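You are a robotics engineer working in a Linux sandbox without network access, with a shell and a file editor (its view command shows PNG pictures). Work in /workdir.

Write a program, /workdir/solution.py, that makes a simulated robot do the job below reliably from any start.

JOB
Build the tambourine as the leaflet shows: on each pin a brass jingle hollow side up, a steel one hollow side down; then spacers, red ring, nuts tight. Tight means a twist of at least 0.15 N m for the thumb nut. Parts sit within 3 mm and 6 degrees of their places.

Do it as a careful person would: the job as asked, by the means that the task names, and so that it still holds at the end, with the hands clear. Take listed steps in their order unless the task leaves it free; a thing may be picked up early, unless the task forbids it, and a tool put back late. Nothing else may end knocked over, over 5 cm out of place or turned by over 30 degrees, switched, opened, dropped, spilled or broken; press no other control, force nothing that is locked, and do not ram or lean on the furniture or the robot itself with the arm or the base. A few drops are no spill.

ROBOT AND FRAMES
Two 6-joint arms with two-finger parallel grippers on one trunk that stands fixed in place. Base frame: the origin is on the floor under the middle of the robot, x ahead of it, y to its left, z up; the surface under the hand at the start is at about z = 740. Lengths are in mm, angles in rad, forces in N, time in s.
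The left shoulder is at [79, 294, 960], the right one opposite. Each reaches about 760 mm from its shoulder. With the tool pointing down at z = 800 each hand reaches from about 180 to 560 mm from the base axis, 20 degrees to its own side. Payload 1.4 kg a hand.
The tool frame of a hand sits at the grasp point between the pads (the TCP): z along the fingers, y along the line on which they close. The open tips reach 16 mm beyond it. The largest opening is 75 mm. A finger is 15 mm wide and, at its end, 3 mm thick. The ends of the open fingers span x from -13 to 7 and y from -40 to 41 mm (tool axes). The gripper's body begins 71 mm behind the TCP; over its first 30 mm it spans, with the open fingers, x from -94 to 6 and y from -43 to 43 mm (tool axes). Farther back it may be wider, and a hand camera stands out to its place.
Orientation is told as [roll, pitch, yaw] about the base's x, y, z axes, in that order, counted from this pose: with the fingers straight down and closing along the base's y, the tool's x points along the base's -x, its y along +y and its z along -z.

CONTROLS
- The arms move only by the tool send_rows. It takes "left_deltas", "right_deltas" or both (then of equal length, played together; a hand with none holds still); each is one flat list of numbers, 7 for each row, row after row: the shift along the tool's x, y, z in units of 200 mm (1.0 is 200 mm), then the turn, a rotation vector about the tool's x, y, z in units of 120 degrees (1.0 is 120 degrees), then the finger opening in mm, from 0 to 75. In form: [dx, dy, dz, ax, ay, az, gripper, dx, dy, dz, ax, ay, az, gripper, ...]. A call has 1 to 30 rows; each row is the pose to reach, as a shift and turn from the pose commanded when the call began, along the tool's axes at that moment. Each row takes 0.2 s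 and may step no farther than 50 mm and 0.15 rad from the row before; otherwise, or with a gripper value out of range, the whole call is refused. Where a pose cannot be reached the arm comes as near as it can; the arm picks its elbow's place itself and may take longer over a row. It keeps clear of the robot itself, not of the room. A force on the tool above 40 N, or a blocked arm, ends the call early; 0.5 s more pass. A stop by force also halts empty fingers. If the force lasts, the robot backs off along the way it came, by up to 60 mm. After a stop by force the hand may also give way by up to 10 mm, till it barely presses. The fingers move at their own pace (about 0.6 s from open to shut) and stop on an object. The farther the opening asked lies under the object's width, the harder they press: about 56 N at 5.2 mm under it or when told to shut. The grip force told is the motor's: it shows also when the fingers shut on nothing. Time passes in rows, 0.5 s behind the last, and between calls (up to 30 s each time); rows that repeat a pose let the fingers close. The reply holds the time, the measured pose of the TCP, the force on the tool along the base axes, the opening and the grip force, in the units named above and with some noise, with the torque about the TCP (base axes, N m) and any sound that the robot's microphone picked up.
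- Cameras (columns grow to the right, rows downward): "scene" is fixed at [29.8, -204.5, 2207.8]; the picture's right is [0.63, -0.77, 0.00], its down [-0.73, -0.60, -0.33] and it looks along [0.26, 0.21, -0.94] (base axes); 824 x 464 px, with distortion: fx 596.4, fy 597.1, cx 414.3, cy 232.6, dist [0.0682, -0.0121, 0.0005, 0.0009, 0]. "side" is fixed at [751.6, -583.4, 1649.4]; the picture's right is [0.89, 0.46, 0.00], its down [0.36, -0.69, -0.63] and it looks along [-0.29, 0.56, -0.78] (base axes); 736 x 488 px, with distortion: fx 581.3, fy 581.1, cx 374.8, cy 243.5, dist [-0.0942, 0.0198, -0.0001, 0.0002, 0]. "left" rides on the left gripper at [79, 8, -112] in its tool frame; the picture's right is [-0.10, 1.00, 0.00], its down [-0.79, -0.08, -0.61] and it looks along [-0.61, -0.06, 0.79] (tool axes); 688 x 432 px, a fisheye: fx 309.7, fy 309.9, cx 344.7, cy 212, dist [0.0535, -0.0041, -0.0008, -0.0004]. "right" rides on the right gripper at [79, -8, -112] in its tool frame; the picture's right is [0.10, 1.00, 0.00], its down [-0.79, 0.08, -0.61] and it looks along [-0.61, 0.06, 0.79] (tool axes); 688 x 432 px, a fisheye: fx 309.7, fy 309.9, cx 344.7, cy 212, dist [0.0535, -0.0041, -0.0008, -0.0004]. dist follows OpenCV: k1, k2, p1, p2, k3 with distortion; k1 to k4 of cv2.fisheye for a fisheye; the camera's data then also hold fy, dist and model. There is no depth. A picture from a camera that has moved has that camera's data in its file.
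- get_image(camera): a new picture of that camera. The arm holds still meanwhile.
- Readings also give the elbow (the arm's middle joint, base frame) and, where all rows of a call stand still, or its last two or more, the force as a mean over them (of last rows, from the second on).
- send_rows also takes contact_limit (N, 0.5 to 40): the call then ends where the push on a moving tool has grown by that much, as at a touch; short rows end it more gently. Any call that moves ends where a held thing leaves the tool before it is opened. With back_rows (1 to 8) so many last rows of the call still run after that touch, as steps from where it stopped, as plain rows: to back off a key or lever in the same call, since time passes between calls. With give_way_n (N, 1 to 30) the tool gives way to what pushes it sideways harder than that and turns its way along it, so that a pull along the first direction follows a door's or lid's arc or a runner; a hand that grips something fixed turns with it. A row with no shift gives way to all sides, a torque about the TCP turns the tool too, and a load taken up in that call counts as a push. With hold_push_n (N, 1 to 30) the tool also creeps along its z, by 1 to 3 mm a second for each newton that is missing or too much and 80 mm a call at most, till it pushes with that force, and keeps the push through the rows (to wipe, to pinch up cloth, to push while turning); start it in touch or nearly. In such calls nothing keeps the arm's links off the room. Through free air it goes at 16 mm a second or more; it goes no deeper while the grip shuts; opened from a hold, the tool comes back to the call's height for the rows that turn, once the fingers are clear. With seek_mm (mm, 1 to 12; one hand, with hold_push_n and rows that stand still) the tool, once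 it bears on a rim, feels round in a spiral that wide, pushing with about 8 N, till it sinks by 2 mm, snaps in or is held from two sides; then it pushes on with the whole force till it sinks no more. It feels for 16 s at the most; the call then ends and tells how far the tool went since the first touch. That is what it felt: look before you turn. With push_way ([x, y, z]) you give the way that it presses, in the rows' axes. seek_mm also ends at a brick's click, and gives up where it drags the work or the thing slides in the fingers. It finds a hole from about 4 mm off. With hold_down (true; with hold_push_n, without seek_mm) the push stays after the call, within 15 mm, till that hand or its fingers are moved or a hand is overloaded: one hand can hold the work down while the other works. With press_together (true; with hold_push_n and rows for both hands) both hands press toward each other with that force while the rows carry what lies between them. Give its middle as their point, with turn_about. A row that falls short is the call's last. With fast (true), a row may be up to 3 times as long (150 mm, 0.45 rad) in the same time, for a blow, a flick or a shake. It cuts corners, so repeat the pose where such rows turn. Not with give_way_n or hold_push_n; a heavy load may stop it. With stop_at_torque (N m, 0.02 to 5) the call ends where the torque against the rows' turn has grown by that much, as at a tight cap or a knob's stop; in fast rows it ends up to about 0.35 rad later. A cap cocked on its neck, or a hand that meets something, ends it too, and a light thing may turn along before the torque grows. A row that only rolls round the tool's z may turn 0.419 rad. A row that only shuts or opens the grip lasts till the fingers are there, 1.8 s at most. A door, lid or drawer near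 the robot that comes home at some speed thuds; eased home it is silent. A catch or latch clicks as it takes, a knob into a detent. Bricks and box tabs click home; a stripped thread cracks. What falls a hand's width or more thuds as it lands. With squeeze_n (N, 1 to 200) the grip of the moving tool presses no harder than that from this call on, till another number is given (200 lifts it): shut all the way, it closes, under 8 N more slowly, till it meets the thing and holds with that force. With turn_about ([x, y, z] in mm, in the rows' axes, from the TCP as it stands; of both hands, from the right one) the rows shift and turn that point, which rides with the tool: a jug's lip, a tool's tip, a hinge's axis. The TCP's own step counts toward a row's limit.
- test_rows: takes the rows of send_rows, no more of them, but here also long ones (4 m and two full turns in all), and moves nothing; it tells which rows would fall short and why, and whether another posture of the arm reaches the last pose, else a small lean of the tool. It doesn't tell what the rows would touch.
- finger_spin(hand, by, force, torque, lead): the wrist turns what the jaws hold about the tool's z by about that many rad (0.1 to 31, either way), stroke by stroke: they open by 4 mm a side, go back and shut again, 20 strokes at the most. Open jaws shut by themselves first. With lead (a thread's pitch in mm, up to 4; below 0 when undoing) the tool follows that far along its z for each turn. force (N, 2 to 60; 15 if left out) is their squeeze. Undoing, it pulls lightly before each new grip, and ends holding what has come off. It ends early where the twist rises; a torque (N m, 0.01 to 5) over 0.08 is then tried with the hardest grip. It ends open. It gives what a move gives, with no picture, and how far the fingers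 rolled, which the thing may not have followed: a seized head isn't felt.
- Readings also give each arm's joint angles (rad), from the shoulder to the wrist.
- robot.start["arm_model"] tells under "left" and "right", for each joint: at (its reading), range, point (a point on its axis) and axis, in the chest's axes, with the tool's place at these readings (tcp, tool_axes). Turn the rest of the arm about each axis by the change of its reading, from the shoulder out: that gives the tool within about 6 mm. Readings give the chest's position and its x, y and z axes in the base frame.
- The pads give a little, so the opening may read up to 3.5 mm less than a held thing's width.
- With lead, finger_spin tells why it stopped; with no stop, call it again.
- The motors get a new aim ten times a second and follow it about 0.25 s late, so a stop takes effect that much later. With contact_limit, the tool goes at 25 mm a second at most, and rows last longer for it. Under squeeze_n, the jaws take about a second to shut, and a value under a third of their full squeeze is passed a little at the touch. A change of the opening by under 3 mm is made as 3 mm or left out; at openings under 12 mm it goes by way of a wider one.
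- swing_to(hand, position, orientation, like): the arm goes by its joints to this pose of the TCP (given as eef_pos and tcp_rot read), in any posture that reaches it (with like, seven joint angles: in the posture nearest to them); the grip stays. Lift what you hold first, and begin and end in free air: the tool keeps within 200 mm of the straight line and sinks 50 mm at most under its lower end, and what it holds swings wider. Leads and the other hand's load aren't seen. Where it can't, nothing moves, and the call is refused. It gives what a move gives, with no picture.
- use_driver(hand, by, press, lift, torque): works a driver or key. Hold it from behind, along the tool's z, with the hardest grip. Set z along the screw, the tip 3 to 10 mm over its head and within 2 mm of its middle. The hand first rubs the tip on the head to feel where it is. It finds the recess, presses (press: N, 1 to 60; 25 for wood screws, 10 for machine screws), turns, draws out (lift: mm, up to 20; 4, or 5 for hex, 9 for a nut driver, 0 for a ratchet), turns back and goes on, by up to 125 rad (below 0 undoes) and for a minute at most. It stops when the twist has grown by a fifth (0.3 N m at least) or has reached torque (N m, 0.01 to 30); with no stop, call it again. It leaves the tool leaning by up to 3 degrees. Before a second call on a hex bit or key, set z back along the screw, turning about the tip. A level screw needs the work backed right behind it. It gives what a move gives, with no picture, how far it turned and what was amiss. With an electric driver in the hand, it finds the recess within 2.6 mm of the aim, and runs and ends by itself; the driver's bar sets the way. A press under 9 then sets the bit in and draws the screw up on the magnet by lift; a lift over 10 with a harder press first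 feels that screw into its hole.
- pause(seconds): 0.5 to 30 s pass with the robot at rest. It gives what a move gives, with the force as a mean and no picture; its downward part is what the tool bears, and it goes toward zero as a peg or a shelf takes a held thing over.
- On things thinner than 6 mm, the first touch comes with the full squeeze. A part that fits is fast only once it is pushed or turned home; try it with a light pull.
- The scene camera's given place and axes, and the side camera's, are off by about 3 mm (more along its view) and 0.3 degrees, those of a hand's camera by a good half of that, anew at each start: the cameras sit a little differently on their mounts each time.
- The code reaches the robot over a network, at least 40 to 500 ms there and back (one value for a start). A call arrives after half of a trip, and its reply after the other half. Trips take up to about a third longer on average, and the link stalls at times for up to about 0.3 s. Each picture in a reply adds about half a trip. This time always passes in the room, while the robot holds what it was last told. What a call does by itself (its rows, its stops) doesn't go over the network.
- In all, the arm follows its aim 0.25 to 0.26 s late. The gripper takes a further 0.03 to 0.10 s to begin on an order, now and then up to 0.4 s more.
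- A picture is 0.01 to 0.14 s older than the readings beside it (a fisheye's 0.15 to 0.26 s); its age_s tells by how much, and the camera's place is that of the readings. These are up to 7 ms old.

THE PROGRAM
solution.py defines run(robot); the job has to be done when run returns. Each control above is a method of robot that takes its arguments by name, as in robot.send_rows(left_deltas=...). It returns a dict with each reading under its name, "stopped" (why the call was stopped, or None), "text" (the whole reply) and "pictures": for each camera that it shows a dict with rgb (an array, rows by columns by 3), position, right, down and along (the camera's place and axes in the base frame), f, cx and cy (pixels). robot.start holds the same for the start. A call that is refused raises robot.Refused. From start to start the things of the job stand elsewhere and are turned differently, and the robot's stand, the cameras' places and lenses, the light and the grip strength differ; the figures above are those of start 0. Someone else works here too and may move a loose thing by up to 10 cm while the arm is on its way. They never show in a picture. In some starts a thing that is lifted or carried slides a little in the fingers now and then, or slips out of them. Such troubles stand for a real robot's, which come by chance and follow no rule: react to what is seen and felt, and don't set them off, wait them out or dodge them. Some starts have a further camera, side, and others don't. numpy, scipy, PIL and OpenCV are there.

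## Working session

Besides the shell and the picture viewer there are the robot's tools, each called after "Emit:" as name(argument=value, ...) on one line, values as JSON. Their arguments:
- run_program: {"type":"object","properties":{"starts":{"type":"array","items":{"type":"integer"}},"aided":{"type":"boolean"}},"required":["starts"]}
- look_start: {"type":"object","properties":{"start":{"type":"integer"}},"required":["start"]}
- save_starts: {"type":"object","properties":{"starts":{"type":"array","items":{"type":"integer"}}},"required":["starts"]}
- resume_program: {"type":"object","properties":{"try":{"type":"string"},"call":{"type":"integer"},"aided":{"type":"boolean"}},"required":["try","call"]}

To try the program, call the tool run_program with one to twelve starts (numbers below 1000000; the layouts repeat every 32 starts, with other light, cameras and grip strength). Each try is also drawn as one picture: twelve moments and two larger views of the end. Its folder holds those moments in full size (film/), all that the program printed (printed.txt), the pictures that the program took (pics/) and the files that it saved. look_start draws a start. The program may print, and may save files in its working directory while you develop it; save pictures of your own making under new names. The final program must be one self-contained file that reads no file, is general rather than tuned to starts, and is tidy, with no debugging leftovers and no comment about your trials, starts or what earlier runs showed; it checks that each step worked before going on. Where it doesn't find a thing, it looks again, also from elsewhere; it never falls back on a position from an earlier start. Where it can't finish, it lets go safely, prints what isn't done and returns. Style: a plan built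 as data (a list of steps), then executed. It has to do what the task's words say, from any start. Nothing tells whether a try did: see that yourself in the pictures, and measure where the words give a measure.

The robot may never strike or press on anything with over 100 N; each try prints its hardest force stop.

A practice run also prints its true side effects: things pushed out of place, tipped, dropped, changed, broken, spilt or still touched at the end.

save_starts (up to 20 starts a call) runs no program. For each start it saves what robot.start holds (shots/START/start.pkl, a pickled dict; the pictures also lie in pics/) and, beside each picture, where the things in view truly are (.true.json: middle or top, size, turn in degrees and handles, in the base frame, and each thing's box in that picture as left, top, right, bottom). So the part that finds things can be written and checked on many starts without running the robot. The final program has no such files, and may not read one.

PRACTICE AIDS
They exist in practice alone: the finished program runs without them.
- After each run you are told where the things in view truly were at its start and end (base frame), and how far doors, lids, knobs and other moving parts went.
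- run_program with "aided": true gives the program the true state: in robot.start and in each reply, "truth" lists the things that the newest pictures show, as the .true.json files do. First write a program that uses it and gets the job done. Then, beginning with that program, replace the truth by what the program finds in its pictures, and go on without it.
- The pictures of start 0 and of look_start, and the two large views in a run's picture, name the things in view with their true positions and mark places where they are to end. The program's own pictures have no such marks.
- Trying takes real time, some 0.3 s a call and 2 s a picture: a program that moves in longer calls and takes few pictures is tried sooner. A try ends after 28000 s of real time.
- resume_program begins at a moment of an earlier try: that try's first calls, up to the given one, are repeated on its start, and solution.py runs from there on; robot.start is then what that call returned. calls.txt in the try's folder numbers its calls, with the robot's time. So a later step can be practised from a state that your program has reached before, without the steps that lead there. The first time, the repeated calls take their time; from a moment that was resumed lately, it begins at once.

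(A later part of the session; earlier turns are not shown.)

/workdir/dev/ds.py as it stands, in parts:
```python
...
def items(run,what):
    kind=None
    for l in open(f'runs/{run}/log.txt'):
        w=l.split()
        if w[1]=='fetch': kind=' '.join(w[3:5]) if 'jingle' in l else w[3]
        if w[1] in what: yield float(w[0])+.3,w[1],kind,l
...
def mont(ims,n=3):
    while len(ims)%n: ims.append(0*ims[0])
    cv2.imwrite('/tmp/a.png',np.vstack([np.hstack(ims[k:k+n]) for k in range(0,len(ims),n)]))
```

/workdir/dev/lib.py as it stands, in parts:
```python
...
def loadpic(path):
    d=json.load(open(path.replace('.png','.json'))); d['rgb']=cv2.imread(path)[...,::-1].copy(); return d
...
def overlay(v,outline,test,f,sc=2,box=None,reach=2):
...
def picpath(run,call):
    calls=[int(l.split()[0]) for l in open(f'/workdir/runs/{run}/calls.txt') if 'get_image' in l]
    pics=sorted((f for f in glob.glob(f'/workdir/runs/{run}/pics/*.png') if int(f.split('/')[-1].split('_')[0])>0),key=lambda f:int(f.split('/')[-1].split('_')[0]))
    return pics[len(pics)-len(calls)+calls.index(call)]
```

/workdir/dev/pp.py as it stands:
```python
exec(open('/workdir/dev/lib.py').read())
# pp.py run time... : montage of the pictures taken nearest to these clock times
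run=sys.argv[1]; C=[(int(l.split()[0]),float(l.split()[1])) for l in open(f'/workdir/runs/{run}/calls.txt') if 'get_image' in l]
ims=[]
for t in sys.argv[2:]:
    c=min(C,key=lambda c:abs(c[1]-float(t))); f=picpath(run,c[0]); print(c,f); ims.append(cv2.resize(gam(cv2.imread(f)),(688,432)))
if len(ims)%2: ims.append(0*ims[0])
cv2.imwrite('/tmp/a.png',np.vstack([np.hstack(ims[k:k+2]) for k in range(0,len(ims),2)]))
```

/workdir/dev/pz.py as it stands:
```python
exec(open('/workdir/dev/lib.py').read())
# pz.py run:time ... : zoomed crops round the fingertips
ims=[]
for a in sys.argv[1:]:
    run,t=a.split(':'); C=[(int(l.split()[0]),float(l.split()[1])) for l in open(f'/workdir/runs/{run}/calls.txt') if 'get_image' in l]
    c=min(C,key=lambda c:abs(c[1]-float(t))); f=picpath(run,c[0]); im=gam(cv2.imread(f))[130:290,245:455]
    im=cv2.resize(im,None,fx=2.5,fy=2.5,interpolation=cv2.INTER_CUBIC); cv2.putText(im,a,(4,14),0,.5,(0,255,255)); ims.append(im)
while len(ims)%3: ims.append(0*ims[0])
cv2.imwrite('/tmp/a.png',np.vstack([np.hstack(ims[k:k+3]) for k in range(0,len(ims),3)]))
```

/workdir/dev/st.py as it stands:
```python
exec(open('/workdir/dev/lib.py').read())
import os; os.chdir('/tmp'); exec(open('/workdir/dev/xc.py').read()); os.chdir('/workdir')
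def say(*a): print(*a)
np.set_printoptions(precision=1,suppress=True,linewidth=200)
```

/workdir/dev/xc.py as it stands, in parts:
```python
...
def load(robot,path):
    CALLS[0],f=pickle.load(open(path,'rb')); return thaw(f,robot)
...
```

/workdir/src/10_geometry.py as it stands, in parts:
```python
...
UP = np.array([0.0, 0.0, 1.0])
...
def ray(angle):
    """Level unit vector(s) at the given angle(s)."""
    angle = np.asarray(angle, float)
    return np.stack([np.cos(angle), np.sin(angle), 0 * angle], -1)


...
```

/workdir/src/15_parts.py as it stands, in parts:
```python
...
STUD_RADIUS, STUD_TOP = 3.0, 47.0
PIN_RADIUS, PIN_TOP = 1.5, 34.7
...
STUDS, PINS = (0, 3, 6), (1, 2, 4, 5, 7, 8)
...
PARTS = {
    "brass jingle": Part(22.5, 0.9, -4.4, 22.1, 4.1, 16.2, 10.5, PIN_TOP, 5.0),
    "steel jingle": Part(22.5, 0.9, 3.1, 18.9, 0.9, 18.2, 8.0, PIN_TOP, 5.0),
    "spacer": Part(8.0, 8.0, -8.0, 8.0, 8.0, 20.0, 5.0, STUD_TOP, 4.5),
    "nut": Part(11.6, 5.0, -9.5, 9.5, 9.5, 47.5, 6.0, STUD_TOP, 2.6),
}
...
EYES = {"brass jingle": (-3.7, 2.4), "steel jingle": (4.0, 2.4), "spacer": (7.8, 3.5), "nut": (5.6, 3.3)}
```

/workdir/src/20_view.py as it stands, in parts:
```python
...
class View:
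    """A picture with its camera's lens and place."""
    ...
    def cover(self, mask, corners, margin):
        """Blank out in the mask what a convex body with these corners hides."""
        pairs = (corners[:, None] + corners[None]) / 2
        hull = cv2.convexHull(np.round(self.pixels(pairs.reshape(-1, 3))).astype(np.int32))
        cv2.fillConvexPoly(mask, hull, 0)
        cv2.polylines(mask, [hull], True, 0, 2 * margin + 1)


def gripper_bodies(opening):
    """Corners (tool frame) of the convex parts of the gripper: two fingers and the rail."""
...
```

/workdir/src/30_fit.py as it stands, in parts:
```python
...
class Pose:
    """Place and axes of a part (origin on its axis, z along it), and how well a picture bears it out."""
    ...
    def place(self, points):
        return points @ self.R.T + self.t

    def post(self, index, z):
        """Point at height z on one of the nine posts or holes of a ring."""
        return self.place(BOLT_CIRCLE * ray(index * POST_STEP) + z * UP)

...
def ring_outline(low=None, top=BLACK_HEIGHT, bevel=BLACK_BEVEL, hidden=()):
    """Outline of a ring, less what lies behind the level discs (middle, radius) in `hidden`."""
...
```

View /tmp/b.png

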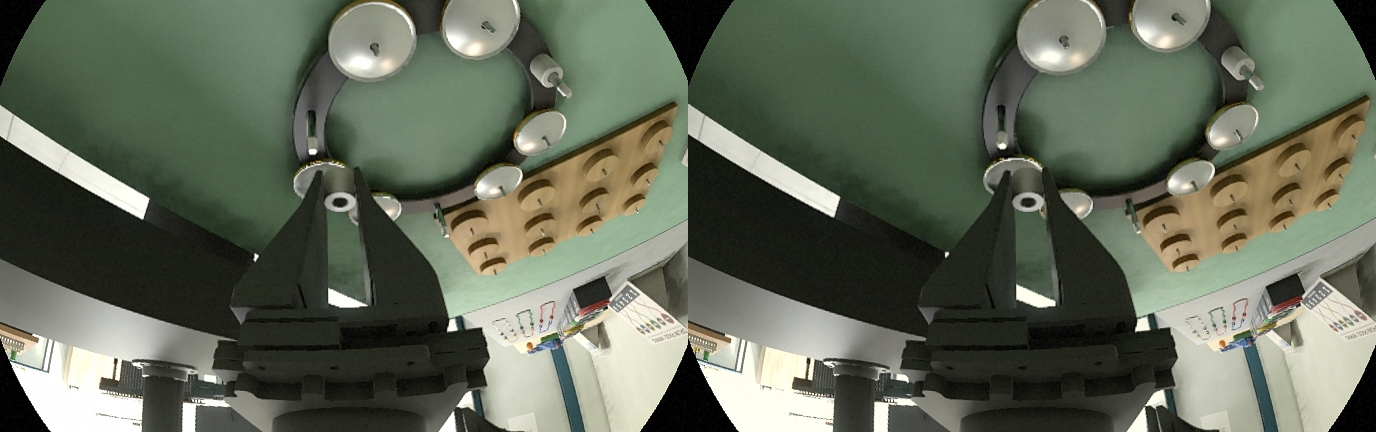

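```bash
cd /workdir && python dev/pp.py 033_start0 172 177 && cp /tmp/a.png /tmp/c.png && python dev/pp.py 033_start2 258 287 && python -c "
import cv2,numpy as np
cv2.imwrite('/tmp/a.png',np.vstack([cv2.imread('/tmp/c.png'),cv2.imread('/tmp/a.png')]))"; grep -E "studied|misfits|home|overview" runs/033_start2/log.txt | cut -c1-250 | head -30
```

```text
(64, 172.4) /workdir/runs/033_start0/pics/085_left.png
(66, 176.7) /workdir/runs/033_start0/pics/088_left.png
(109, 257.6) /workdir/runs/033_start2/pics/136_left.png
(123, 287.4) /workdir/runs/033_start2/pics/152_left.png
6 overview {'pin ring': [[497.0, 110.0]], 'red ring': [[583.0, 370.0]], 'brass jingle': [[430.0, -161.0], [447.0, -85.0], [413.0, -237.0], [372.0, -69.0], [354.0, -144.0], [336.0, -221.0]], 'steel jingle': [[507.0, -176.0], [524.0, -101.0], [585.0, -
15    misfits [0.1] [-2.5  0.1  0. ]
21    misfits [1.6 1.4] [-3.  -0.5  0. ]
30    misfits [2.4 1.1 1.4] [-2.5 -0.6  0. ]
37    misfits [2.  1.2 2.4 1.9] [-3.1 -1.3  0. ]
37 studied left [493.9 108.7 740. ] -39.847244927489186 [ -1.1  -7.8   2.4  25.7  -7.8 -15.5] [10.1 -0.4 -0.8]
42 home [392.  84. 740.] 61.2800130548289
67 overview {'pin ring': [[406.0, 68.0]], 'red ring': [[583.0, 370.0]], 'brass jingle': [[431.0, -161.0], [447.0, -85.0], [413.0, -237.0], [371.0, -70.0], [354.0, -144.0], [336.0, -221.0]], 'steel jingle': [[507.0, -176.0], [524.0, -101.0], [585.0, -
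85 home [368.  72. 740.] 36.94374101251794
112    misfits [1.4 2.5 3.  1.8 4.9] [ 1.2 -0.2  0. ]
119    misfits [1.4 2.8 3.  2.  4.7 0.9] [ 1.4 -0.1  0. ]
130    misfits [1.5 3.4 3.4 2.2 4.  1.2 5. ] [ 1.3 -0.4  0. ]
136    misfits [1.6 2.9 3.2 2.7 4.2 1.3 4.9 2.7] [ 1.4 -0.3  0. ]
141    misfits [1.7 3.  3.2 2.8 4.2 1.2 4.9 2.5 2.1] [ 1.5 -0.2  0. ]
147    misfits [1.7 2.8 2.8 3.  4.3 1.2 5.  2.4 2.1 1.4] [ 1.5 -0.   0. ]
153    misfits [2.  3.3 3.  3.1 4.  1.5 4.7 2.3 1.9 1.6 2.6] [ 1.6 -0.1  0. ]
153 studied left [369.3  77.5 740. ] 14.85556315641552 [ -0.2  -9.6   7.8  21.7  -5.8 -12.1] [ 8.6 -0.6 -1.1]
165    misfits [0.3] [0.1 0.4 0. ]
170    misfits [2.5 2.7] [0.2 0.1 0. ]
178    misfits [4.9 2.1 2.1] [0.2 0.1 0. ]
185    misfits [4.8 2.2 2.2 0.9] [0.2 0.  0. ]
190    misfits [4.  3.6 2.6 1.3 3.2] [0.1 0.1 0. ]
196    misfits [3.5 3.8 3.7 1.7 2.9 2.6] [0.1 0.1 0. ]
201    misfits [3.9 3.5 3.2 1.6 3.2 3.1 7.3] [0.1 0.1 0. ]
201 studied right [369.4  77.6 740. ] 15.005072586098075 [  1.6  -5.8  -5.1 -22.4  32.7  50.3] [-7.5  0.2  0.4]
201 SAVED home call 80
295 overview {'pin ring': [[372.0, 77.0]], 'red ring': [[583.0, 370.0]], 'brass jingle': [[430.0, -161.0], [447.0, -85.0], [353.0, -144.0], [336.0, -221.0]], 'steel jingle': [[507.0, -176.0], [524.0, -101.0], [585.0, -193.0], [490.0, -254.0], [568.0,
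326 overview {'pin ring': [[372.0, 77.0]], 'red ring': [[583.0, 370.0]], 'brass jingle': [[430.0, -161.0], [447.0, -85.0], [354.0, -143.0], [336.0, -221.0]], 'steel jingle': [[507.0, -176.0], [524.0, -101.0], [585.0, -193.0], [490.0, -254.0], [568.0,
356 overview {'pin ring': [[372.0, 77.0]], 'red ring': [[583.0, 370.0]], 'brass jingle': [[430.0, -161.0], [447.0, -85.0], [353.0, -143.0], [336.0, -221.0]], 'steel jingle': [[507.0, -176.0], [524.0, -101.0], [585.0, -193.0], [490.0, -254.0], [568.0,
387 overview {'pin ring': [[372.0, 77.0]], 'red ring': [[583.0, 370.0]], 'brass jingle': [[430.0, -161.0], [447.0, -85.0], [353.0, -144.0], [335.0, -220.0]], 'steel jingle': [[507.0, -176.0], [524.0, -101.0], [585.0, -193.0], [490.0, -254.0], [568.0,
```

View /tmp/a.png

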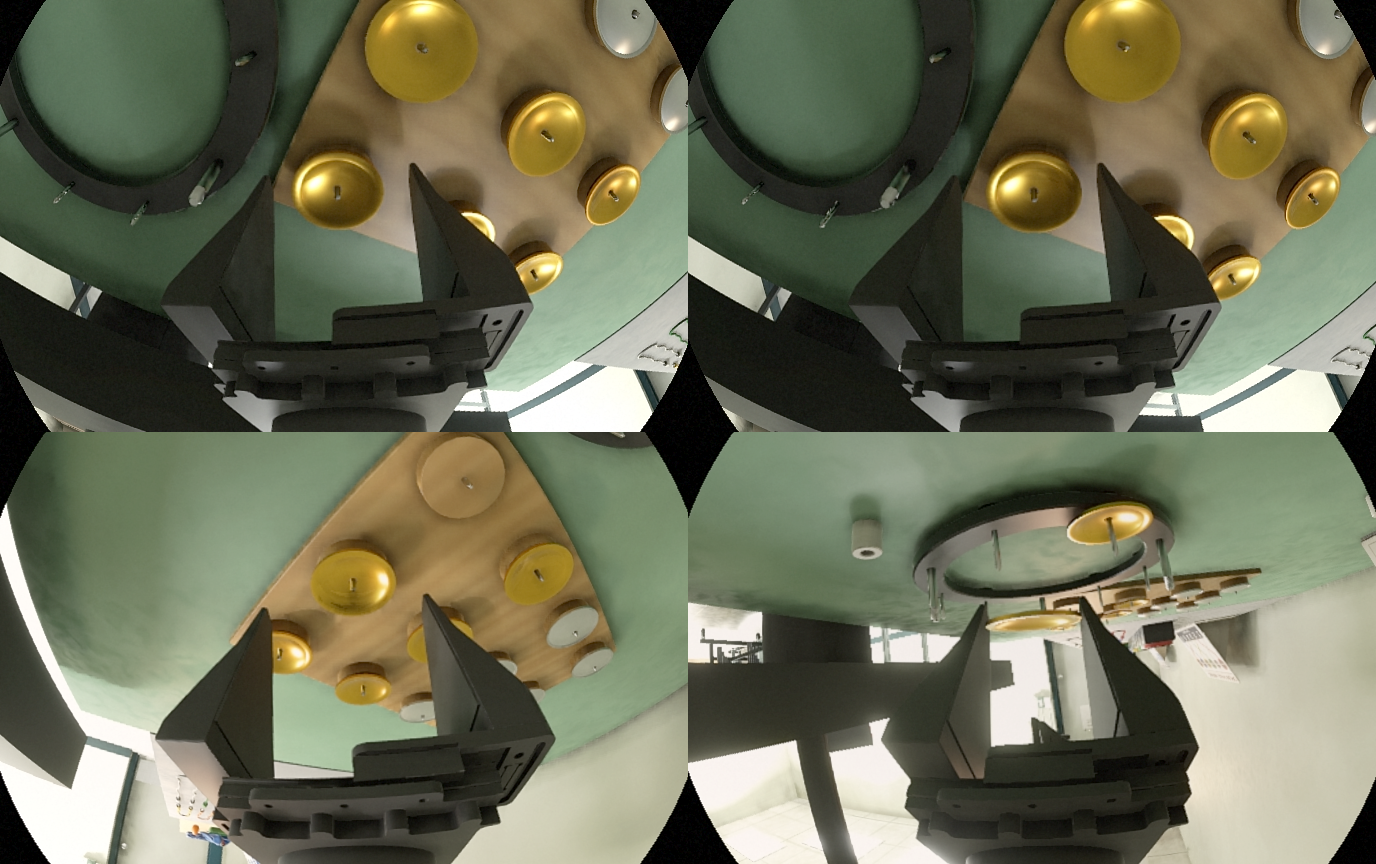

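```bash
cd /workdir && L(){ grep -A$3 "$2" runs/033_start$1/log.txt | grep -v "approach\|nudge\|overview" | cut -c1-${4:-140}; echo; }; echo S3; L 3 "STEP put a steel jingle on pin 7 0" 10; L 3 "STEP put the red ring on 0" 45; echo S9; grep -B14 -A1 "TROUBLE the red ring does not lie" runs/033_start9/log.txt | cut -c1-140;  grep -h -B2 "capped" runs/033_start{1,5,15,16,17}/log.txt | cut -c1-140
```

```text
S3
697 STEP put a steel jingle on pin 7 0 call 292
704   fetch right steel jingle [ 615. -311.] lean 0.36 0.98 117 [ 6.4  0.3 -4.1] [-4.5 -1.9 -6.2]
709   around 0.89 107 [ 1.6 -0.3  0.3] [0.  2.4 1.3]
714   around 0.89 107 [-0.3 -0.3  0.3] [-1.3 -1.2 -4.3]
720   around 0.9 108 [ 0.  -0.5 -0.2] [0.1 1.1 1.5]
724   closed 0.2 [ 0.2 -1.2 12.6]
728 TROUBLE the fingers missed the steel jingle
728 STEP put a steel jingle on pin 7 1 call 303

989 STEP put the red ring on 0 call 416
997 holes [ 1.  0.  5. 16. 10. 12. 22.  2.  0.] [0, 1, 2, 3, 4, 5, 6, 7, 8] [ 24.6 -16.6  -8. ]
997   sight red ring 0.98 378 1.6 [555.7 333.1 740.1] [0.3 0.1] -3.4
1004 holes [ 6. 13. 12. 15. 28. 10.  4.] [0, 3, 4, 5, 6, 7, 8] [18.1 -7.6 -9.1]
1004   sight red ring 0.97 348 1.3 [555.4 331.9 739.6] [ 0.4 -0.1] -3.6
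1008   lift red ring 0.98 346 [ 0.2  0.4 -0.6] lean 0.0
1014   tips -0.5883500181164436 [ 0.5 -0.6  1.8]
1016   closed 22.6
1026     red 0.93 284 6 [-1.1  2.   0.2] [-0.1 -0.1 -0.2] tilt [-4.5  2.5]
1026     ring 0.91 29 5 [3.  2.9 0.5] [-0.  0.  0.]
1026     TRUTH red [-1.1 -0.7 -0.9] 0.2 5
1026    hover [86.5 12.8 -9.8] [-0.1 -0.3 -5.4  0.6 -1.1 -2.1  0.9 -0.1 -3.5]
1031     red 0.95 287 6 [0. 0. 0.] [0. 0. 0.] tilt [-2.4  1.3]
1031     ring 0.88 28 5 [-1.1 -0.2 -0.2] [ 0.  -0.   0.1]
1031     TRUTH red [-0.2 -0.2 -0.1] -0.2 3
1031    hover [ 54.2 -13.2  -1.1] [ 0.  -0.2 -2.   0.4 -0.7 -3.5  0.7 -0.1 -2.3]
1036     red 0.96 291 6 [0. 0. 0.] [-0.  0.  0.] tilt [-2.3  1.4]
1036     ring 0.9 27 5 [-0.1 -0.9 -0.8] [ 0.  -0.  -0.1]
1036     TRUTH red [-0.4  0.  -0.1] 0.2 3
1036    hover [ 51.  -15.7  -6.5] [ 0.  -0.2 -1.2  0.4 -0.6 -3.3  0.6 -0.1 -2.4]
1040     red 0.94 284 6 [ 0.  -0.   0.1] [-0. -0.  0.] tilt [-2.1  1. ]
1040     ring 0.87 26 4 [ 0.4  0.9 -0.1] [-0.  0.  0.]
1040     TRUTH red [-0.5 -0.2 -0.2] 0.0 2
1040    hover [43.1  1.3 -1.1] [-0.  -0.  -1.1  0.1 -0.2 -0.3  0.1 -0.  -0.2]
1047    lined [ 0.  -0.1 -3.5  0.5 -0.7 -2.8  0.8 -0.  -2.9]
1049     red 0.92 271 6 [ 0.1  0.  -0.2] [ 0.1  0.1 -0. ] tilt [ 0.7 -0.6]
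1049    dipped 10 [9.3 9.7 7.4] [-1.4  1.  -1.1  0.6 -0.9  1.1] [-2.1  1.4  1.2]
1053     red 0.88 255 6 [ 0.1 -0.1 -1.2] [ 0.9 -0.6  0. ] tilt [1.2 1.7]
1053    lowered [-1.5 -1.  37.4 -1.3 -1.4 32.2 -1.2 -1.  33.6] [1.3 1.7 1.6]
1060    capped 0.91 333 7 [-1.3 -2.   3.7] [-4.1  1.4  0.2]
1060 TROUBLE the red ring does not lie on the spacers
1060 STEP put the red ring on 1 call 447
1075 holes [ 8. 12. 15. 16.  8.  8.] [1, 2, 4, 5, 7, 8] [ 0. -6.  6.]
1075   sight red ring 0.93 311 0.3 [334.5  43.1 772.3] [-1.9  4.1] 89.9

S9
924    hover [32.5 -5.1  3.1] [-0.5  0.8  3.  -0.7  0.   2.2  0.   0.2  2.9]
929   approach left [1.6 2.4 1.9 2.2 0.6 1. ] [-1.6  0.4 -1. ]
929     red 0.96 297 4 [-0.  0.  0.] [-0.  0. -0.] tilt [-2.  1.]
929     ring 0.97 29 7 [-0.2 -0.3 -0.5] [ 0.  -0.   0.1]
929     TRUTH red [ 0.6  1.4 -0.5] -1.1 2
929    hover [38.2 -0.4  3.7] [-0.2  0.3  1.3 -0.3  0.   1.1  0.   0.1  1.2]
932       nudge [-0.   3.7] [-2.9  0.   0.2  0.1 -0.6  5.1]
934       nudge [-5.  -3.7] [ 1.3 -0.4  0.1  0.3 -2.7 -5.1]
934    lined [-0.3  0.1  1.9 -0.3  0.1  1.7 -0.3  0.1  2.1]
936     red 0.98 298 4 [-0.1 -0.  -0. ] [ 0.1 -0.1 -0.1] tilt [ 0.7 -0.4]
936    dipped 10 [10.1  7.9  9.4] [-1.4  1.7 -1.5  1.5 -1.3  1.6] [-2.2  0.6  0.3]
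939     red 0.98 298 4 [ 0. -0. -0.] [ 0.   0.2 -0. ] tilt [ 0.7 -0.1]
939    lowered [-0.8  0.4 34.5 -0.8  0.4 36.4 -0.8  0.4 35.7] [ 1.2 -0.1  7.7]
947    capped 0.97 334 6 [-2.4  1.6  3.3] [ 2.9  2.7 -0.1]
947 TROUBLE the red ring does not lie on the spacers
947 STEP put the red ring on 1 call 405
870     red 0.95 269 5 [ 0.  -0.1 -0.5] [0.4 0.  0. ] tilt [0.9 1. ]
870    lowered [-1.6 -1.8 33.  -1.6 -1.8 34.2 -1.6 -1.7 36.6] [0.2 1.4 1. ]
876    capped 0.95 322 6 [-1.8 -0.3 -1.2] [0.2 0.  0.1]
--
1014     red 0.87 254 5 [-0.2 -0.1 -2.1] [ 1.4  0.7 -0.2] tilt [ 2.1 -0.5]
1014    lowered [-0.8 -1.2 36.7 -1.2 -0.3 32.1 -1.6 -1.  37.3] [ 2.4 -2.3  2.8]
1021    capped 0.8 270 5 [-1.3 -0.3  0.6] [ 0.  -0.   0.7]
--
1165     red 0.93 280 4 [-0.1  0.  -0. ] [ 0.1  0.  -0.1] tilt [0.1 0. ]
1165    lowered [-0.1  0.  28.  -0.2 -0.4 28.3  0.2 -0.3 28.2] [-1.1  0.9  1. ]
1173    capped 0.97 323 4 [-0.7 -0.3 -1.3] [-0.2 -0.1  0. ]
--
1003     red 0.96 239 2 [ 0.  0. -0.] [-0. -0. -0.] tilt [ 0.2 -0.4]
1003    lowered [-0.9  0.1 39.  -0.3  0.  38.  -0.5  0.7 37.8] [ 1.4 -0.6  6.6]
1010    capped 0.97 315 5 [-0.8 -0.2  0.8] [-0.3  0.  -0. ]
--
1024     red 0.95 264 5 [ 0.1 -0.1 -0.2] [ 0.2 -0.2  0.1] tilt [-0.2  0.1]
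1024    lowered [-0.8 -2.1 27.7 -0.4 -1.2 27.3 -1.4 -1.3 27.6] [-0.3  1.2  1.3]
1030    capped 0.97 320 4 [-1.1 -0.4 -0.2] [-0.2 -0.1 -0.2]
```

```bash
cd /workdir && L(){ grep -A$3 "$2" runs/033_start$1/log.txt | grep -v "approach\|nudge\|overview\| ring " | cut -c1-${4:-120}; echo; }; echo S7; L 7 "STEP put a steel jingle on pin 7 0" 75; python - <<'EOF'
import re,glob,collections
C=collections.defaultdict(list)
for f in glob.glob('runs/033_start*/log.txt'):
    k=None
    for l in open(f):
        if 'STEP' in l:
            m=re.search('put a (\w+)|screw a (nut)',l); k=m and (m[1] or m[2])
            if k: C[k].append(0)
        if 'contact' in l and k: C[k][-1]+=1
for k,v in C.items(): print(k,sorted(collections.Counter(v).items()))
EOF
```

```text
S7
515 STEP put a steel jingle on pin 7 0 call 248
523   fetch right steel jingle [ 627. -146.] lean 0.48 0.96 115 [ 3.5  0.5 -0.9] [-1.7  2.7 -3. ]
527   around 0.97 116 [ 0.1 -0.6  2.3] [-0.6  1.5 -3.2]
532   around 0.93 112 [ 0.4 -1.2 -0.1] [-0.4 -0.1  3.6]
536   around 0.96 115 [ 0.3 -0.7 -0.2] [0.8 0.5 2. ]
538   closed 43.1 [ 1.6 -0.2 13.1]
549     held 0.71 48 [ 0.2 -0.  12.2] [-1.8 -3.6]
549     TRUTH steel jingle [-2.5  0.4  1.8] 60
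549    hover [59.3 22.8 -5.5] [ 5.7  8.7 22.8]
555    dip 9 [ 0.2 -0.6  0. ] [-2.4 -2.   6.7]
555    contact [ 0.2 -0.6  0. ] 0.97 67 [0.1 0.6 0.1] depth 2.8
557     held 0.75 51 [ 0.2  0.2 12.2] [-2.8 -2.3]
557     TRUTH steel jingle [-2.6  0.9  1.2] 59
561    dip 9 [ 1.5 -0.2 -0.7] [-2.2 -1.6  6.3]
561    contact [ 1.5 -0.2 -0.7] 0.94 64 [0.3 0.7 0.1] depth 2.8
563     held 0.79 54 [ 0.2  0.3 12.2] [-2.8 -2.1]
563     TRUTH steel jingle [-2.9  0.2  0.9] 59
568    dip 9 [ 1.1 -0.2 -0.2] [-1.1 -1.4  6.2]
568    contact [ 1.1 -0.2 -0.2] 0.93 63 [0.4 0.7 0.1] depth 2.2
570     held 0.78 54 [ 0.1  0.2 12.2] [-2.8 -2.6]
570     TRUTH steel jingle [-3.   0.8  1.7] 60
580    dip 9 [-1.  -0.3 -0.1] [-1.7 -2.4  6.1]
580    contact [-1.  -0.3 -0.1] 0.94 64 [0.3 0.6 0.1] depth 2.1
581     held 0.76 52 [ 0.1  0.1 12.2] [-3.5 -3. ]
581     TRUTH steel jingle [-2.5  0.7  1.7] 59
587    dip 9 [ 1.6 -0.5  0.4] [-1.4 -2.   5.9]
587    contact [ 1.6 -0.5  0.4] 0.96 65 [0.3 0.6 0. ] depth 2.0
589     held 0.78 53 [ 0.1  0.1 12.2] [-2.2 -1.9]
589     TRUTH steel jingle [-2.8  0.7  1.8] 60
595    dip 9 [ 0.3  1.8 -0.3] [ 0.4 -1.2  5.2]
595    contact [ 0.3  1.8 -0.3] 0.99 67 [ 0.3  0.6 -0. ] depth 2.4
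597     held 0.76 52 [ 0.1  0.1 12.2] [-2.7 -0.8]
597     TRUTH steel jingle [-3.2  1.   0.9] 59
602    dip 9 [ 0.8 -2.3  0.3] [-1.6 -1.4  5.5]
602    contact [ 0.8 -2.3  0.3] 0.99 67 [0.2 0.5 0. ] depth 2.1
604     held 0.76 52 [ 0.1 -0.  12.2] [-2.5 -2.6]
604     TRUTH steel jingle [-3.4 -0.   1.7] 60
612    dip 9 [-3.2 -0.4 -0.2] [-2.4 -1.   5.6]
612    contact [-3.2 -0.4 -0.2] 0.97 67 [ 0.2  0.5 -0. ] depth 2.4
614     held 0.79 54 [ 0.1 -0.  12.2] [-4.  -1.3]
614     TRUTH steel jingle [-2.9 -0.1  1.5] 59
618    dip 9 [ 4.3 -1.2  1.1] [-0.9 -2.1  6.3]
618    contact [ 4.3 -1.2  1.1] 0.96 65 [ 0.2  0.4 -0. ] depth 2.2
619     held 0.9 61 [-0.  -0.2 12.1] [-0.8 -1.6]

brass [(0, 7), (1, 62), (2, 2), (4, 2), (5, 1)]
steel [(0, 18), (1, 51), (2, 10), (3, 1), (5, 1), (9, 1)]
spacer [(0, 12), (1, 17), (2, 2), (3, 1), (5, 1), (6, 1), (9, 1)]
nut [(0, 9), (1, 13), (2, 2)]<stdin>:7: SyntaxWarning: invalid escape sequence '\w'
```

```bash
cd /workdir && python dev/pz.py 033_start7:549 033_start7:555 033_start7:568 033_start7:580 033_start7:612 033_start7:618
```

```text
(no output)
```

View /tmp/a.png

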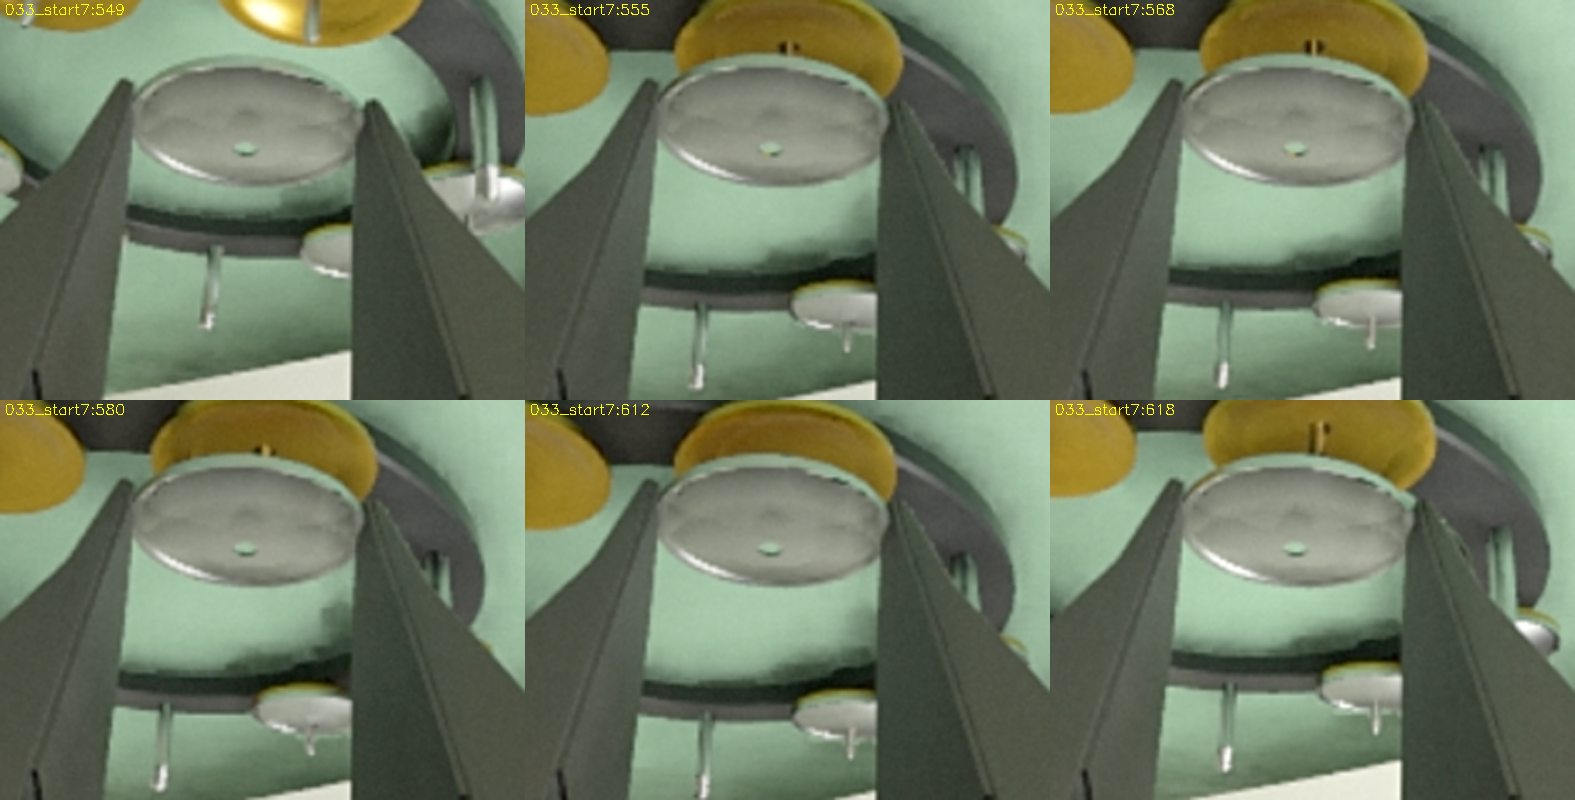

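```bash
cd /workdir && cat dev/lib.py dev/ds.py; grep -A75 "STEP put a steel jingle on pin 7 0" runs/033_start7/log.txt | grep " ring " | cut -c1-100
```

```text
import glob,pickle,sys,json
_g=globals()
for f in sorted(glob.glob('/workdir/src/*.py')): exec(compile(open(f).read(),f,'exec'),_g)
np.set_printoptions(precision=2,suppress=True,linewidth=200)
def loadpic(path):
    d=json.load(open(path.replace('.png','.json'))); d['rgb']=cv2.imread(path)[...,::-1].copy(); return d
def nominal_mount(side):
    y=1 if side=='left' else -1
    al=np.array([-0.6095,-0.0592*y,0.7906]); ri=np.array([-0.0975*y,0.9952,0]); al/=norm(al); ri-=al*(ri@al); ri/=norm(ri)
    return np.array([79.3,8.*y,-112]),np.array([ri,np.cross(al,ri),al]).T
def gam(im): return (255*(np.clip(im,0,255)/255.)**0.7).astype(np.uint8)
def overlay(v,outline,test,f,sc=2,box=None,reach=2):
    pts,al,ou,w=outline((v.p-f.t)@f.R); px,n,found,seen=find_edges(v,f.place(pts),al@f.R.T,ou@f.R.T,reach,test); u=v.pixels(f.place(pts))
    im=cv2.resize(gam(v.image[...,::-1]),None,fx=sc,fy=sc,interpolation=cv2.INTER_CUBIC); im=np.ascontiguousarray(im)
    for a,b,nn,g,s,ww in zip(u,px,n,found,seen,w):
        if not (g or s): continue
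        q=tuple(np.round((a+.5)*sc-.5).astype(int).tolist()); m=(b-a)@nn
        cv2.circle(im,q,1,((0,255,255) if ww>.5 else (255,255,0)) if g else (0,0,255),-1)
        if g: cv2.line(im,q,tuple(np.round((a+.5)*sc-.5+nn*m*15).astype(int).tolist()),(255,0,255),1)
    return im
def rough_ring(v,near,reach):
    m,fr,P=plan_view(v,np.clip(1-np.abs(v.matness)/0.6,0,1)*2-.4,near,748,120+reach,2.)
    g=radii(120,2.); K=((g>76)&(g<98))*1.; K-=((g>55)&(g<120)&(K==0))*.3
    S=cv2.filter2D(m*fr,-1,K)[60:-60,60:-60]; return P[60:-60,60:-60][np.unravel_index(S.argmax(),S.shape)]
def dot(im,v,P,sc,col=(0,0,255),r=2):
    for u in np.atleast_2d(v.pixels(np.array(P))): cv2.circle(im,tuple(np.round((u+.5)*sc-.5).astype(int).tolist()),r,col,-1)
def handview(path,op):
    side='left' if 'left' in path else 'right'; v=View(loadpic(path)); mp,mR=nominal_mount(side); R=v.R@mR.T; p=v.p-R@mp; v.tool=p,R
    for b in gripper_bodies(op): v.cover(v.free,b@R.T+p,5)
    return v

def picpath(run,call):
    calls=[int(l.split()[0]) for l in open(f'/workdir/runs/{run}/calls.txt') if 'get_image' in l]
    pics=sorted((f for f in glob.glob(f'/workdir/runs/{run}/pics/*.png') if int(f.split('/')[-1].split('_')[0])>0),key=lambda f:int(f.split('/')[-1].split('_')[0]))
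    return pics[len(pics)-len(calls)+calls.index(call)]
exec(open('/workdir/dev/st.py').read())
import re,functools
@functools.lru_cache(None)
def state(run): return load(None,f'runs/{run}/state_home.pkl')
def true_view(run,t,op):
    C=[(int(l.split()[0]),float(l.split()[1])) for l in open(f'/workdir/runs/{run}/calls.txt') if 'get_image' in l]
    c=min(C,key=lambda c:abs(c[1]-t)); f=picpath(run,c[0]); J=state(run); a=J.left if 'left' in f else J.right
    v=View(loadpic(f)); R=v.R@a.told_mount[1].T; p=v.p-R@a.told_mount[0]
    q,_=a.chain.solve(p,R,a.facing(bearing(p-a.shoulder))); v.tool=p,R=a.pose(q); v.p,v.R=p+R@a.mount[0],R@a.mount[1]
    for b in gripper_bodies(op): v.cover(v.free,b@R.T+p,5)
    return v
def items(run,what):
    kind=None
    for l in open(f'runs/{run}/log.txt'):
        w=l.split()
        if w[1]=='fetch': kind=' '.join(w[3:5]) if 'jingle' in l else w[3]
        if w[1] in what: yield float(w[0])+.3,w[1],kind,l
def show(v,kind,s,sc=4,box=(65,45)):
    im=overlay(v,part_outline(kind),EDGES[kind],s,sc); 
    if kind in EYES: dot(im,v,s.place(EYES[kind][0]*UP),sc)
    c=np.clip(v.pixels(s.t),box,(688-box[0],432-box[1])).astype(int)
    return im[(c[1]-box[1])*sc:(c[1]+box[1])*sc,(c[0]-box[0])*sc:(c[0]+box[0])*sc].copy()
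def mont(ims,n=3):
    while len(ims)%n: ims.append(0*ims[0])
    cv2.imwrite('/tmp/a.png',np.vstack([np.hstack(ims[k:k+n]) for k in range(0,len(ims),n)]))
549     ring 0.85 79 10 [ 2.1  0.1 -1.4] [ 0.1  0.1 -0. ]
557     ring 0.85 60 8 [ 1.1 -0.8 -0.9] [ 0.  -0.  -0.3]
563     ring 0.87 61 7 [-0.8  0.6 -1. ] [-0.   0.   0.3]
570     ring 0.83 57 6 [-0.   0.3 -1.2] [ 0.   0.  -0.1]
581     ring 0.87 60 6 [ 0.2 -0.3 -1. ] [ 0.   0.1 -0.1]
589     ring 0.85 60 7 [ 0.   0.  -0.7] [0.  0.  0.2]
597     ring 0.85 62 7 [-1.   1.2 -0.8] [-0.   0.1 -0.1]
604     ring 0.85 60 8 [ 0.3 -0.5 -1. ] [ 0.  -0.   0.1]
614     ring 0.84 59 6 [-0.2  0.4 -1.1] [-0.   0.1 -0.1]
```

```bash
cd /workdir && cat > dev/m1.py <<'EOF'
exec(open('/workdir/dev/ds.py').read())
def recs(run): return pickle.load(open(f'runs/{run}/records.pkl','rb'))
def rview(run,r):
    v=View(loadpic(picpath(run,r['call']))); v.p,v.R,v.tool=r['p'],r['R'],r['tool']; p,R=v.tool
    for b in gripper_bodies(r['opening']): v.cover(v.free,b@R.T+p,5)
    return v
def P(d): return Pose(d['t'],d['R'])
if __name__=='__main__' and len(sys.argv)>2:
    run=sys.argv[1]; ims=[]
    for c in map(int,sys.argv[2:]):
        r=min(recs(run),key=lambda r:abs(r['call']-c)); v=rview(run,r); sc=3; ring=P(r['ring'])
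        im=overlay(v,ring_outline(),black_edge,ring,sc)
        for i in range(9): dot(im,v,[ring.post(i,z) for z in (14,22,STUD_TOP if i in STUDS else PIN_TOP)],sc,(255,0,0))
        if r['kind'] in EYES: s=P(r['seen']); dot(im,v,s.place(EYES[r['kind']][0]*UP),sc); dot(im,v,s.place(PARTS[r['kind']].radius*ray(np.arange(30)*np.pi/15)),sc,(0,255,0),1)
        ims.append(im[20*sc:270*sc,110*sc:560*sc])
    mont(ims,1)
EOF
python dev/m1.py 033_start7 262 270; grep -n get_image runs/033_start7/calls.txt | awk '$2>545 && $2<572' 
```

```text
261:261 549.0 s get_image
265:265 555.0 s get_image
267:267 557.0 s get_image
270:270 560.8 s get_image
272:272 562.7 s get_image
276:276 568.4 s get_image
278:278 570.3 s get_image
```

View /tmp/a.png

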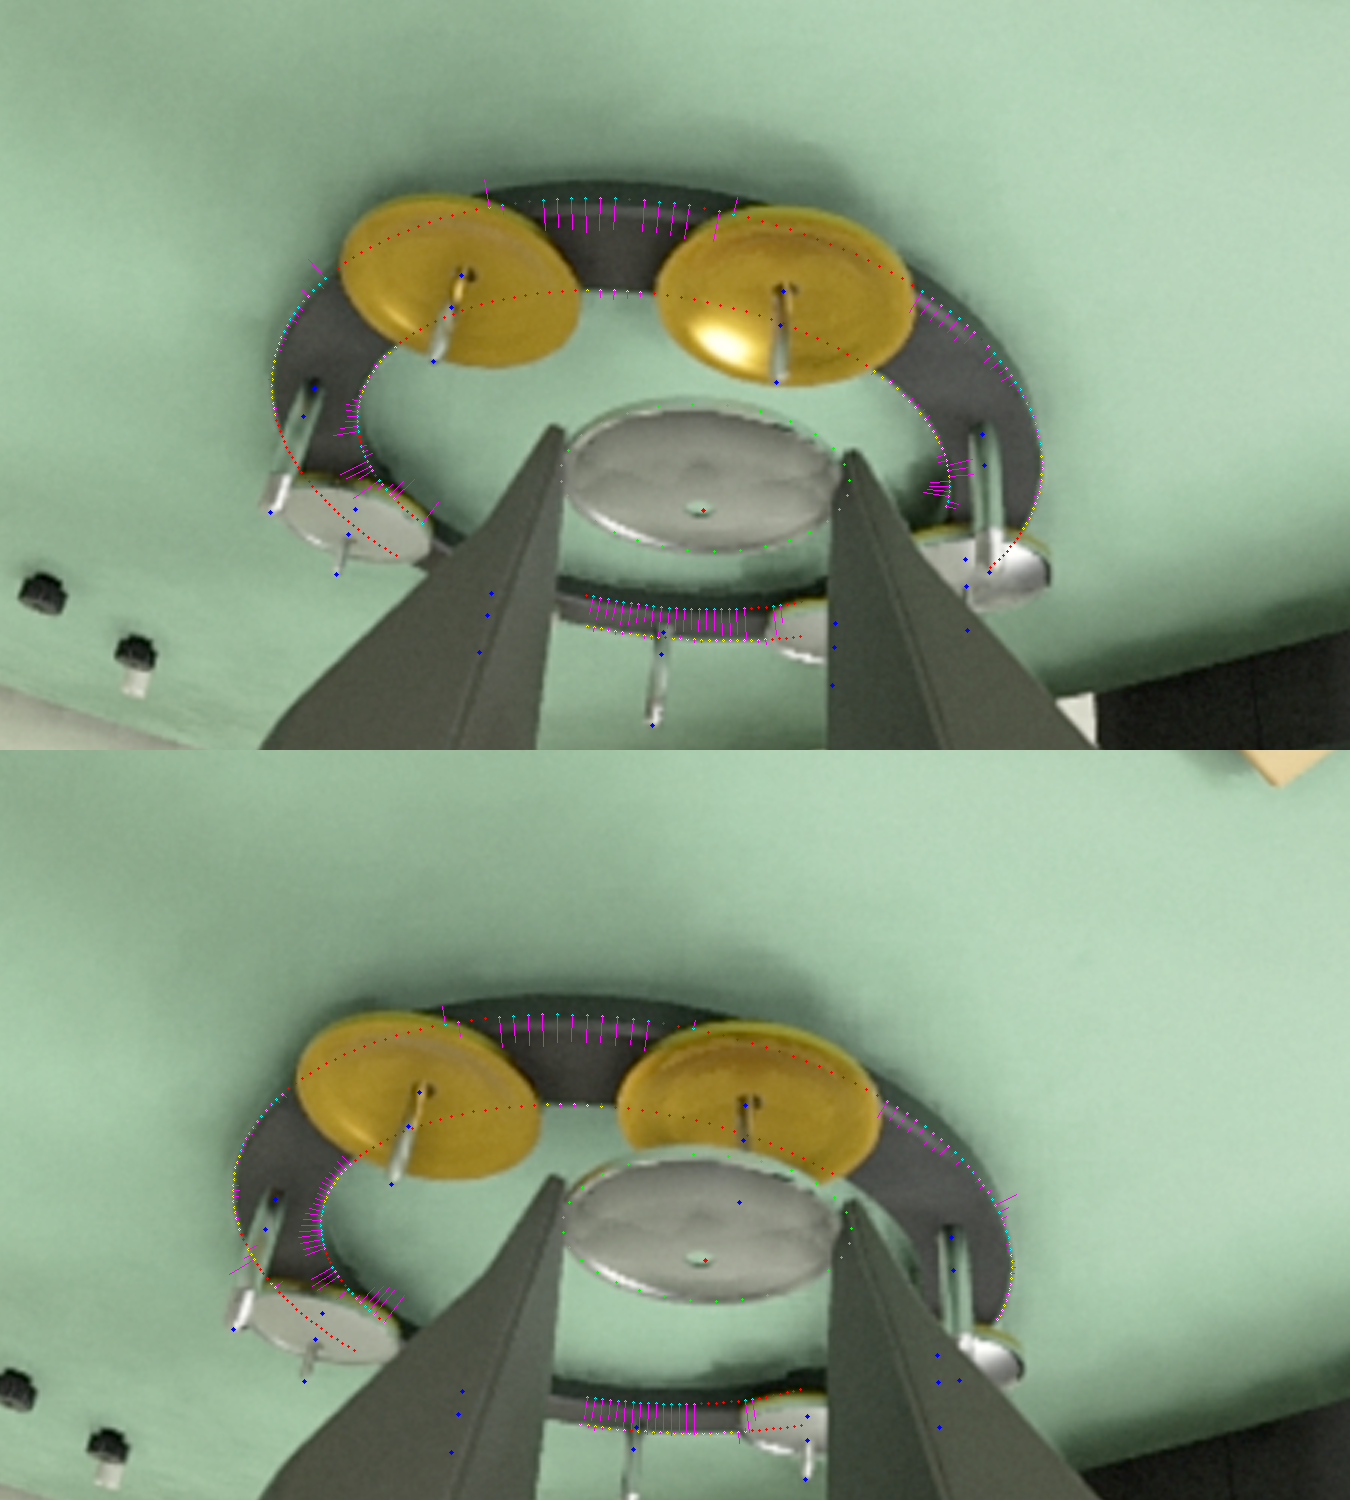

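```bash
cd /workdir && L(){ grep -A$3 "$2" runs/033_start$1/log.txt | grep -v "nudge\|overview\| ring " | cut -c1-${4:-120}; echo; }; echo S10; grep -E "fetch|around|closed|TROUBLE" runs/033_start10/log.txt | awk '$1>380 && $1<640' | cut -c1-110; echo S11;  L 11 "STEP put a spacer on stud 3 0" 12; grep -E "home|studied" runs/033_start11/log.txt | cut -c1-100
```

```text
S10
411   fetch right steel jingle [ 489. -215.] lean 0.54 0.92 111 [ 4.6  0.5 -1.2] [-4.3 -1.4 -3.3]
415   around 0.92 110 [-0.3 -0.3 -1.1] [ 0.1 -0.1  0.1]
417   closed 43.0 [ 0.1  0.1 11.8]
454   fetch right steel jingle [ 505. -138.] lean 0.48 1.0 120 [ 4.8  2.  -1.5] [-4.   0.1 -3.6]
457   around 1.0 120 [ 0.6 -2.  -1. ] [-1.8  1.6  0.9]
460 TROUBLE the right hand stopped: stopped in row 1 (right hand): the held thing left the tool; the commanded
478   fetch right steel jingle [ 509. -140.] lean 0.48 1.0 120 [ 4.3  1.3 -1.7] [-2.2 -3.8 -3.8]
482   around 1.0 120 [-1.2  2.  -0.6] [ 2.6 -0.   1.4]
486   around 1.0 120 [-0.   0.3  0.1] [ 1.2 -1.4 -0.1]
489   closed 43.0 [ 0.4  1.7 11.3]
514   fetch right steel jingle [ 575. -231.] lean 0.12 1.0 120 [-0.5  1.1 -0.8] [-0.8 -0.6 -2.9]
518   around 0.99 119 [-0.4 -2.8 -2.8] [0.9 3.7 3.6]
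522   around 0.94 113 [4.2 0.5 5.9] [-1.   0.4 -2.3]
527   around 0.95 114 [-4.  -0.8 -5.5] [2.2 0.5 2.8]
532   around 0.94 113 [ 0.1 -0.6 -0.3] [-0.3 -0.6 -0.7]
534   closed 44.2 [-1.7 -0.3  9.4]
557   fetch right steel jingle [526. -62.] lean 0.18 0.99 119 [ 1.8  1.3 -1.2] [-2.  -0.3 -3.3]
561   around 0.99 119 [ 2.4 -0.3  0.8] [-0.5  2.5  3.6]
565   around 0.98 117 [-2.3 -0.  -2.2] [-2.4 -2.7 -5. ]
570   around 0.98 118 [ 0.6 -0.6 -0.2] [1.8 1.  3.2]
575   around 0.98 118 [1.8 0.1 2.1] [ 0.6 -0.1  0.2]
579   closed 0.0 [-0.4  0.4 10.5]
582 TROUBLE the fingers missed the steel jingle
597   fetch right steel jingle [529. -67.] lean 0.3 0.99 119 [ 2.5  1.3 -1.7] [-0.6 -6.  -3.8]
601   around 0.99 119 [-2.3  4.1 -1.2] [ 3.3 -3.8  2.6]
606   around 0.98 118 [ 0.3 -0.3  0.1] [-1.  -0.5  0.8]
608   closed 0.7 [-1.5 -0.  12.1]
611 TROUBLE the fingers missed the steel jingle
627   fetch right steel jingle [533. -88.] lean 0.3 0.35 42 [-5.8  0.3  5.6] [-13.6  -4.9   6.5]
631   around 0.2 24 [ 0.1 -3.4  2.2] [-0.9  2.6 -2.9]
632 TROUBLE the steel jingle does not show between the fingers
S11
740 STEP put a spacer on stud 3 0 call 359
747   fetch left spacer [355. 145.] lean 0.0 0.91 72 [-1.  -1.1  0.7] [-2.5 -1.4  0.7]
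751   approach left [ -1.8 -30.2 -11.5  17.    0.3  -1. ] [ 5.9 -2.3 11.9]
751   around 0.94 74 [-0.  -0.8 -0.9] [ 5.9 -1.5 12.9]
756   approach left [-3.9 -4.  -3.6  0.8 14.1 -6.5] [3.6 2.5 1.8]
756   around 0.94 74 [-0.3 -0.7  0. ] [ 1.9  4.  -2.4]
760   approach left [ -8.8 -34.7 -15.6  47.9  -4.6  -5.9] [ 2.5  1.4 15.1]
760   around 0.99 78 [ 0.4  0.2 -1. ] [-0.2  1.2 13. ]
765   approach left [-4.7 -8.7 -2.2 18.8 19.6 -5.4] [0.7 5.3 3.9]
765   around 0.94 74 [-0.  -0.5  0.5] [-1.4  5.5 -1.7]
770   approach left [ -2.5 -40.4 -24.   69.8 -16.2  -4.6] [-0.  -1.9 19.2]
770   around 0.92 73 [-0.3  0.5 -0.4] [-1.5 -3.3 15. ]
774   approach left [ -5.2 -46.3 -24.   15.3   2.7   1.2] [14.3 -5.  18.9]

39 studied left [549.4  21.4 740. ] 5.895368416663791 [ -0.6  -5.2  -1.1  -7.5  11.1 -36.8] [-1.5 -2
42 home [344.   8. 740.] 99.02082429892863
191 studied left [335.1  14.7 740. ] 5.377729102484868 [ -0.5  -6.9   5.1  -3.8  13.8 -37.1] [-0.5 -
242 studied right [334.9  15.1 740. ] 5.839270456774721 [ -1.7  -3.   -2.1   9.5  -1.6 -67.6] [ 4.8 
242 SAVED home call 98
```

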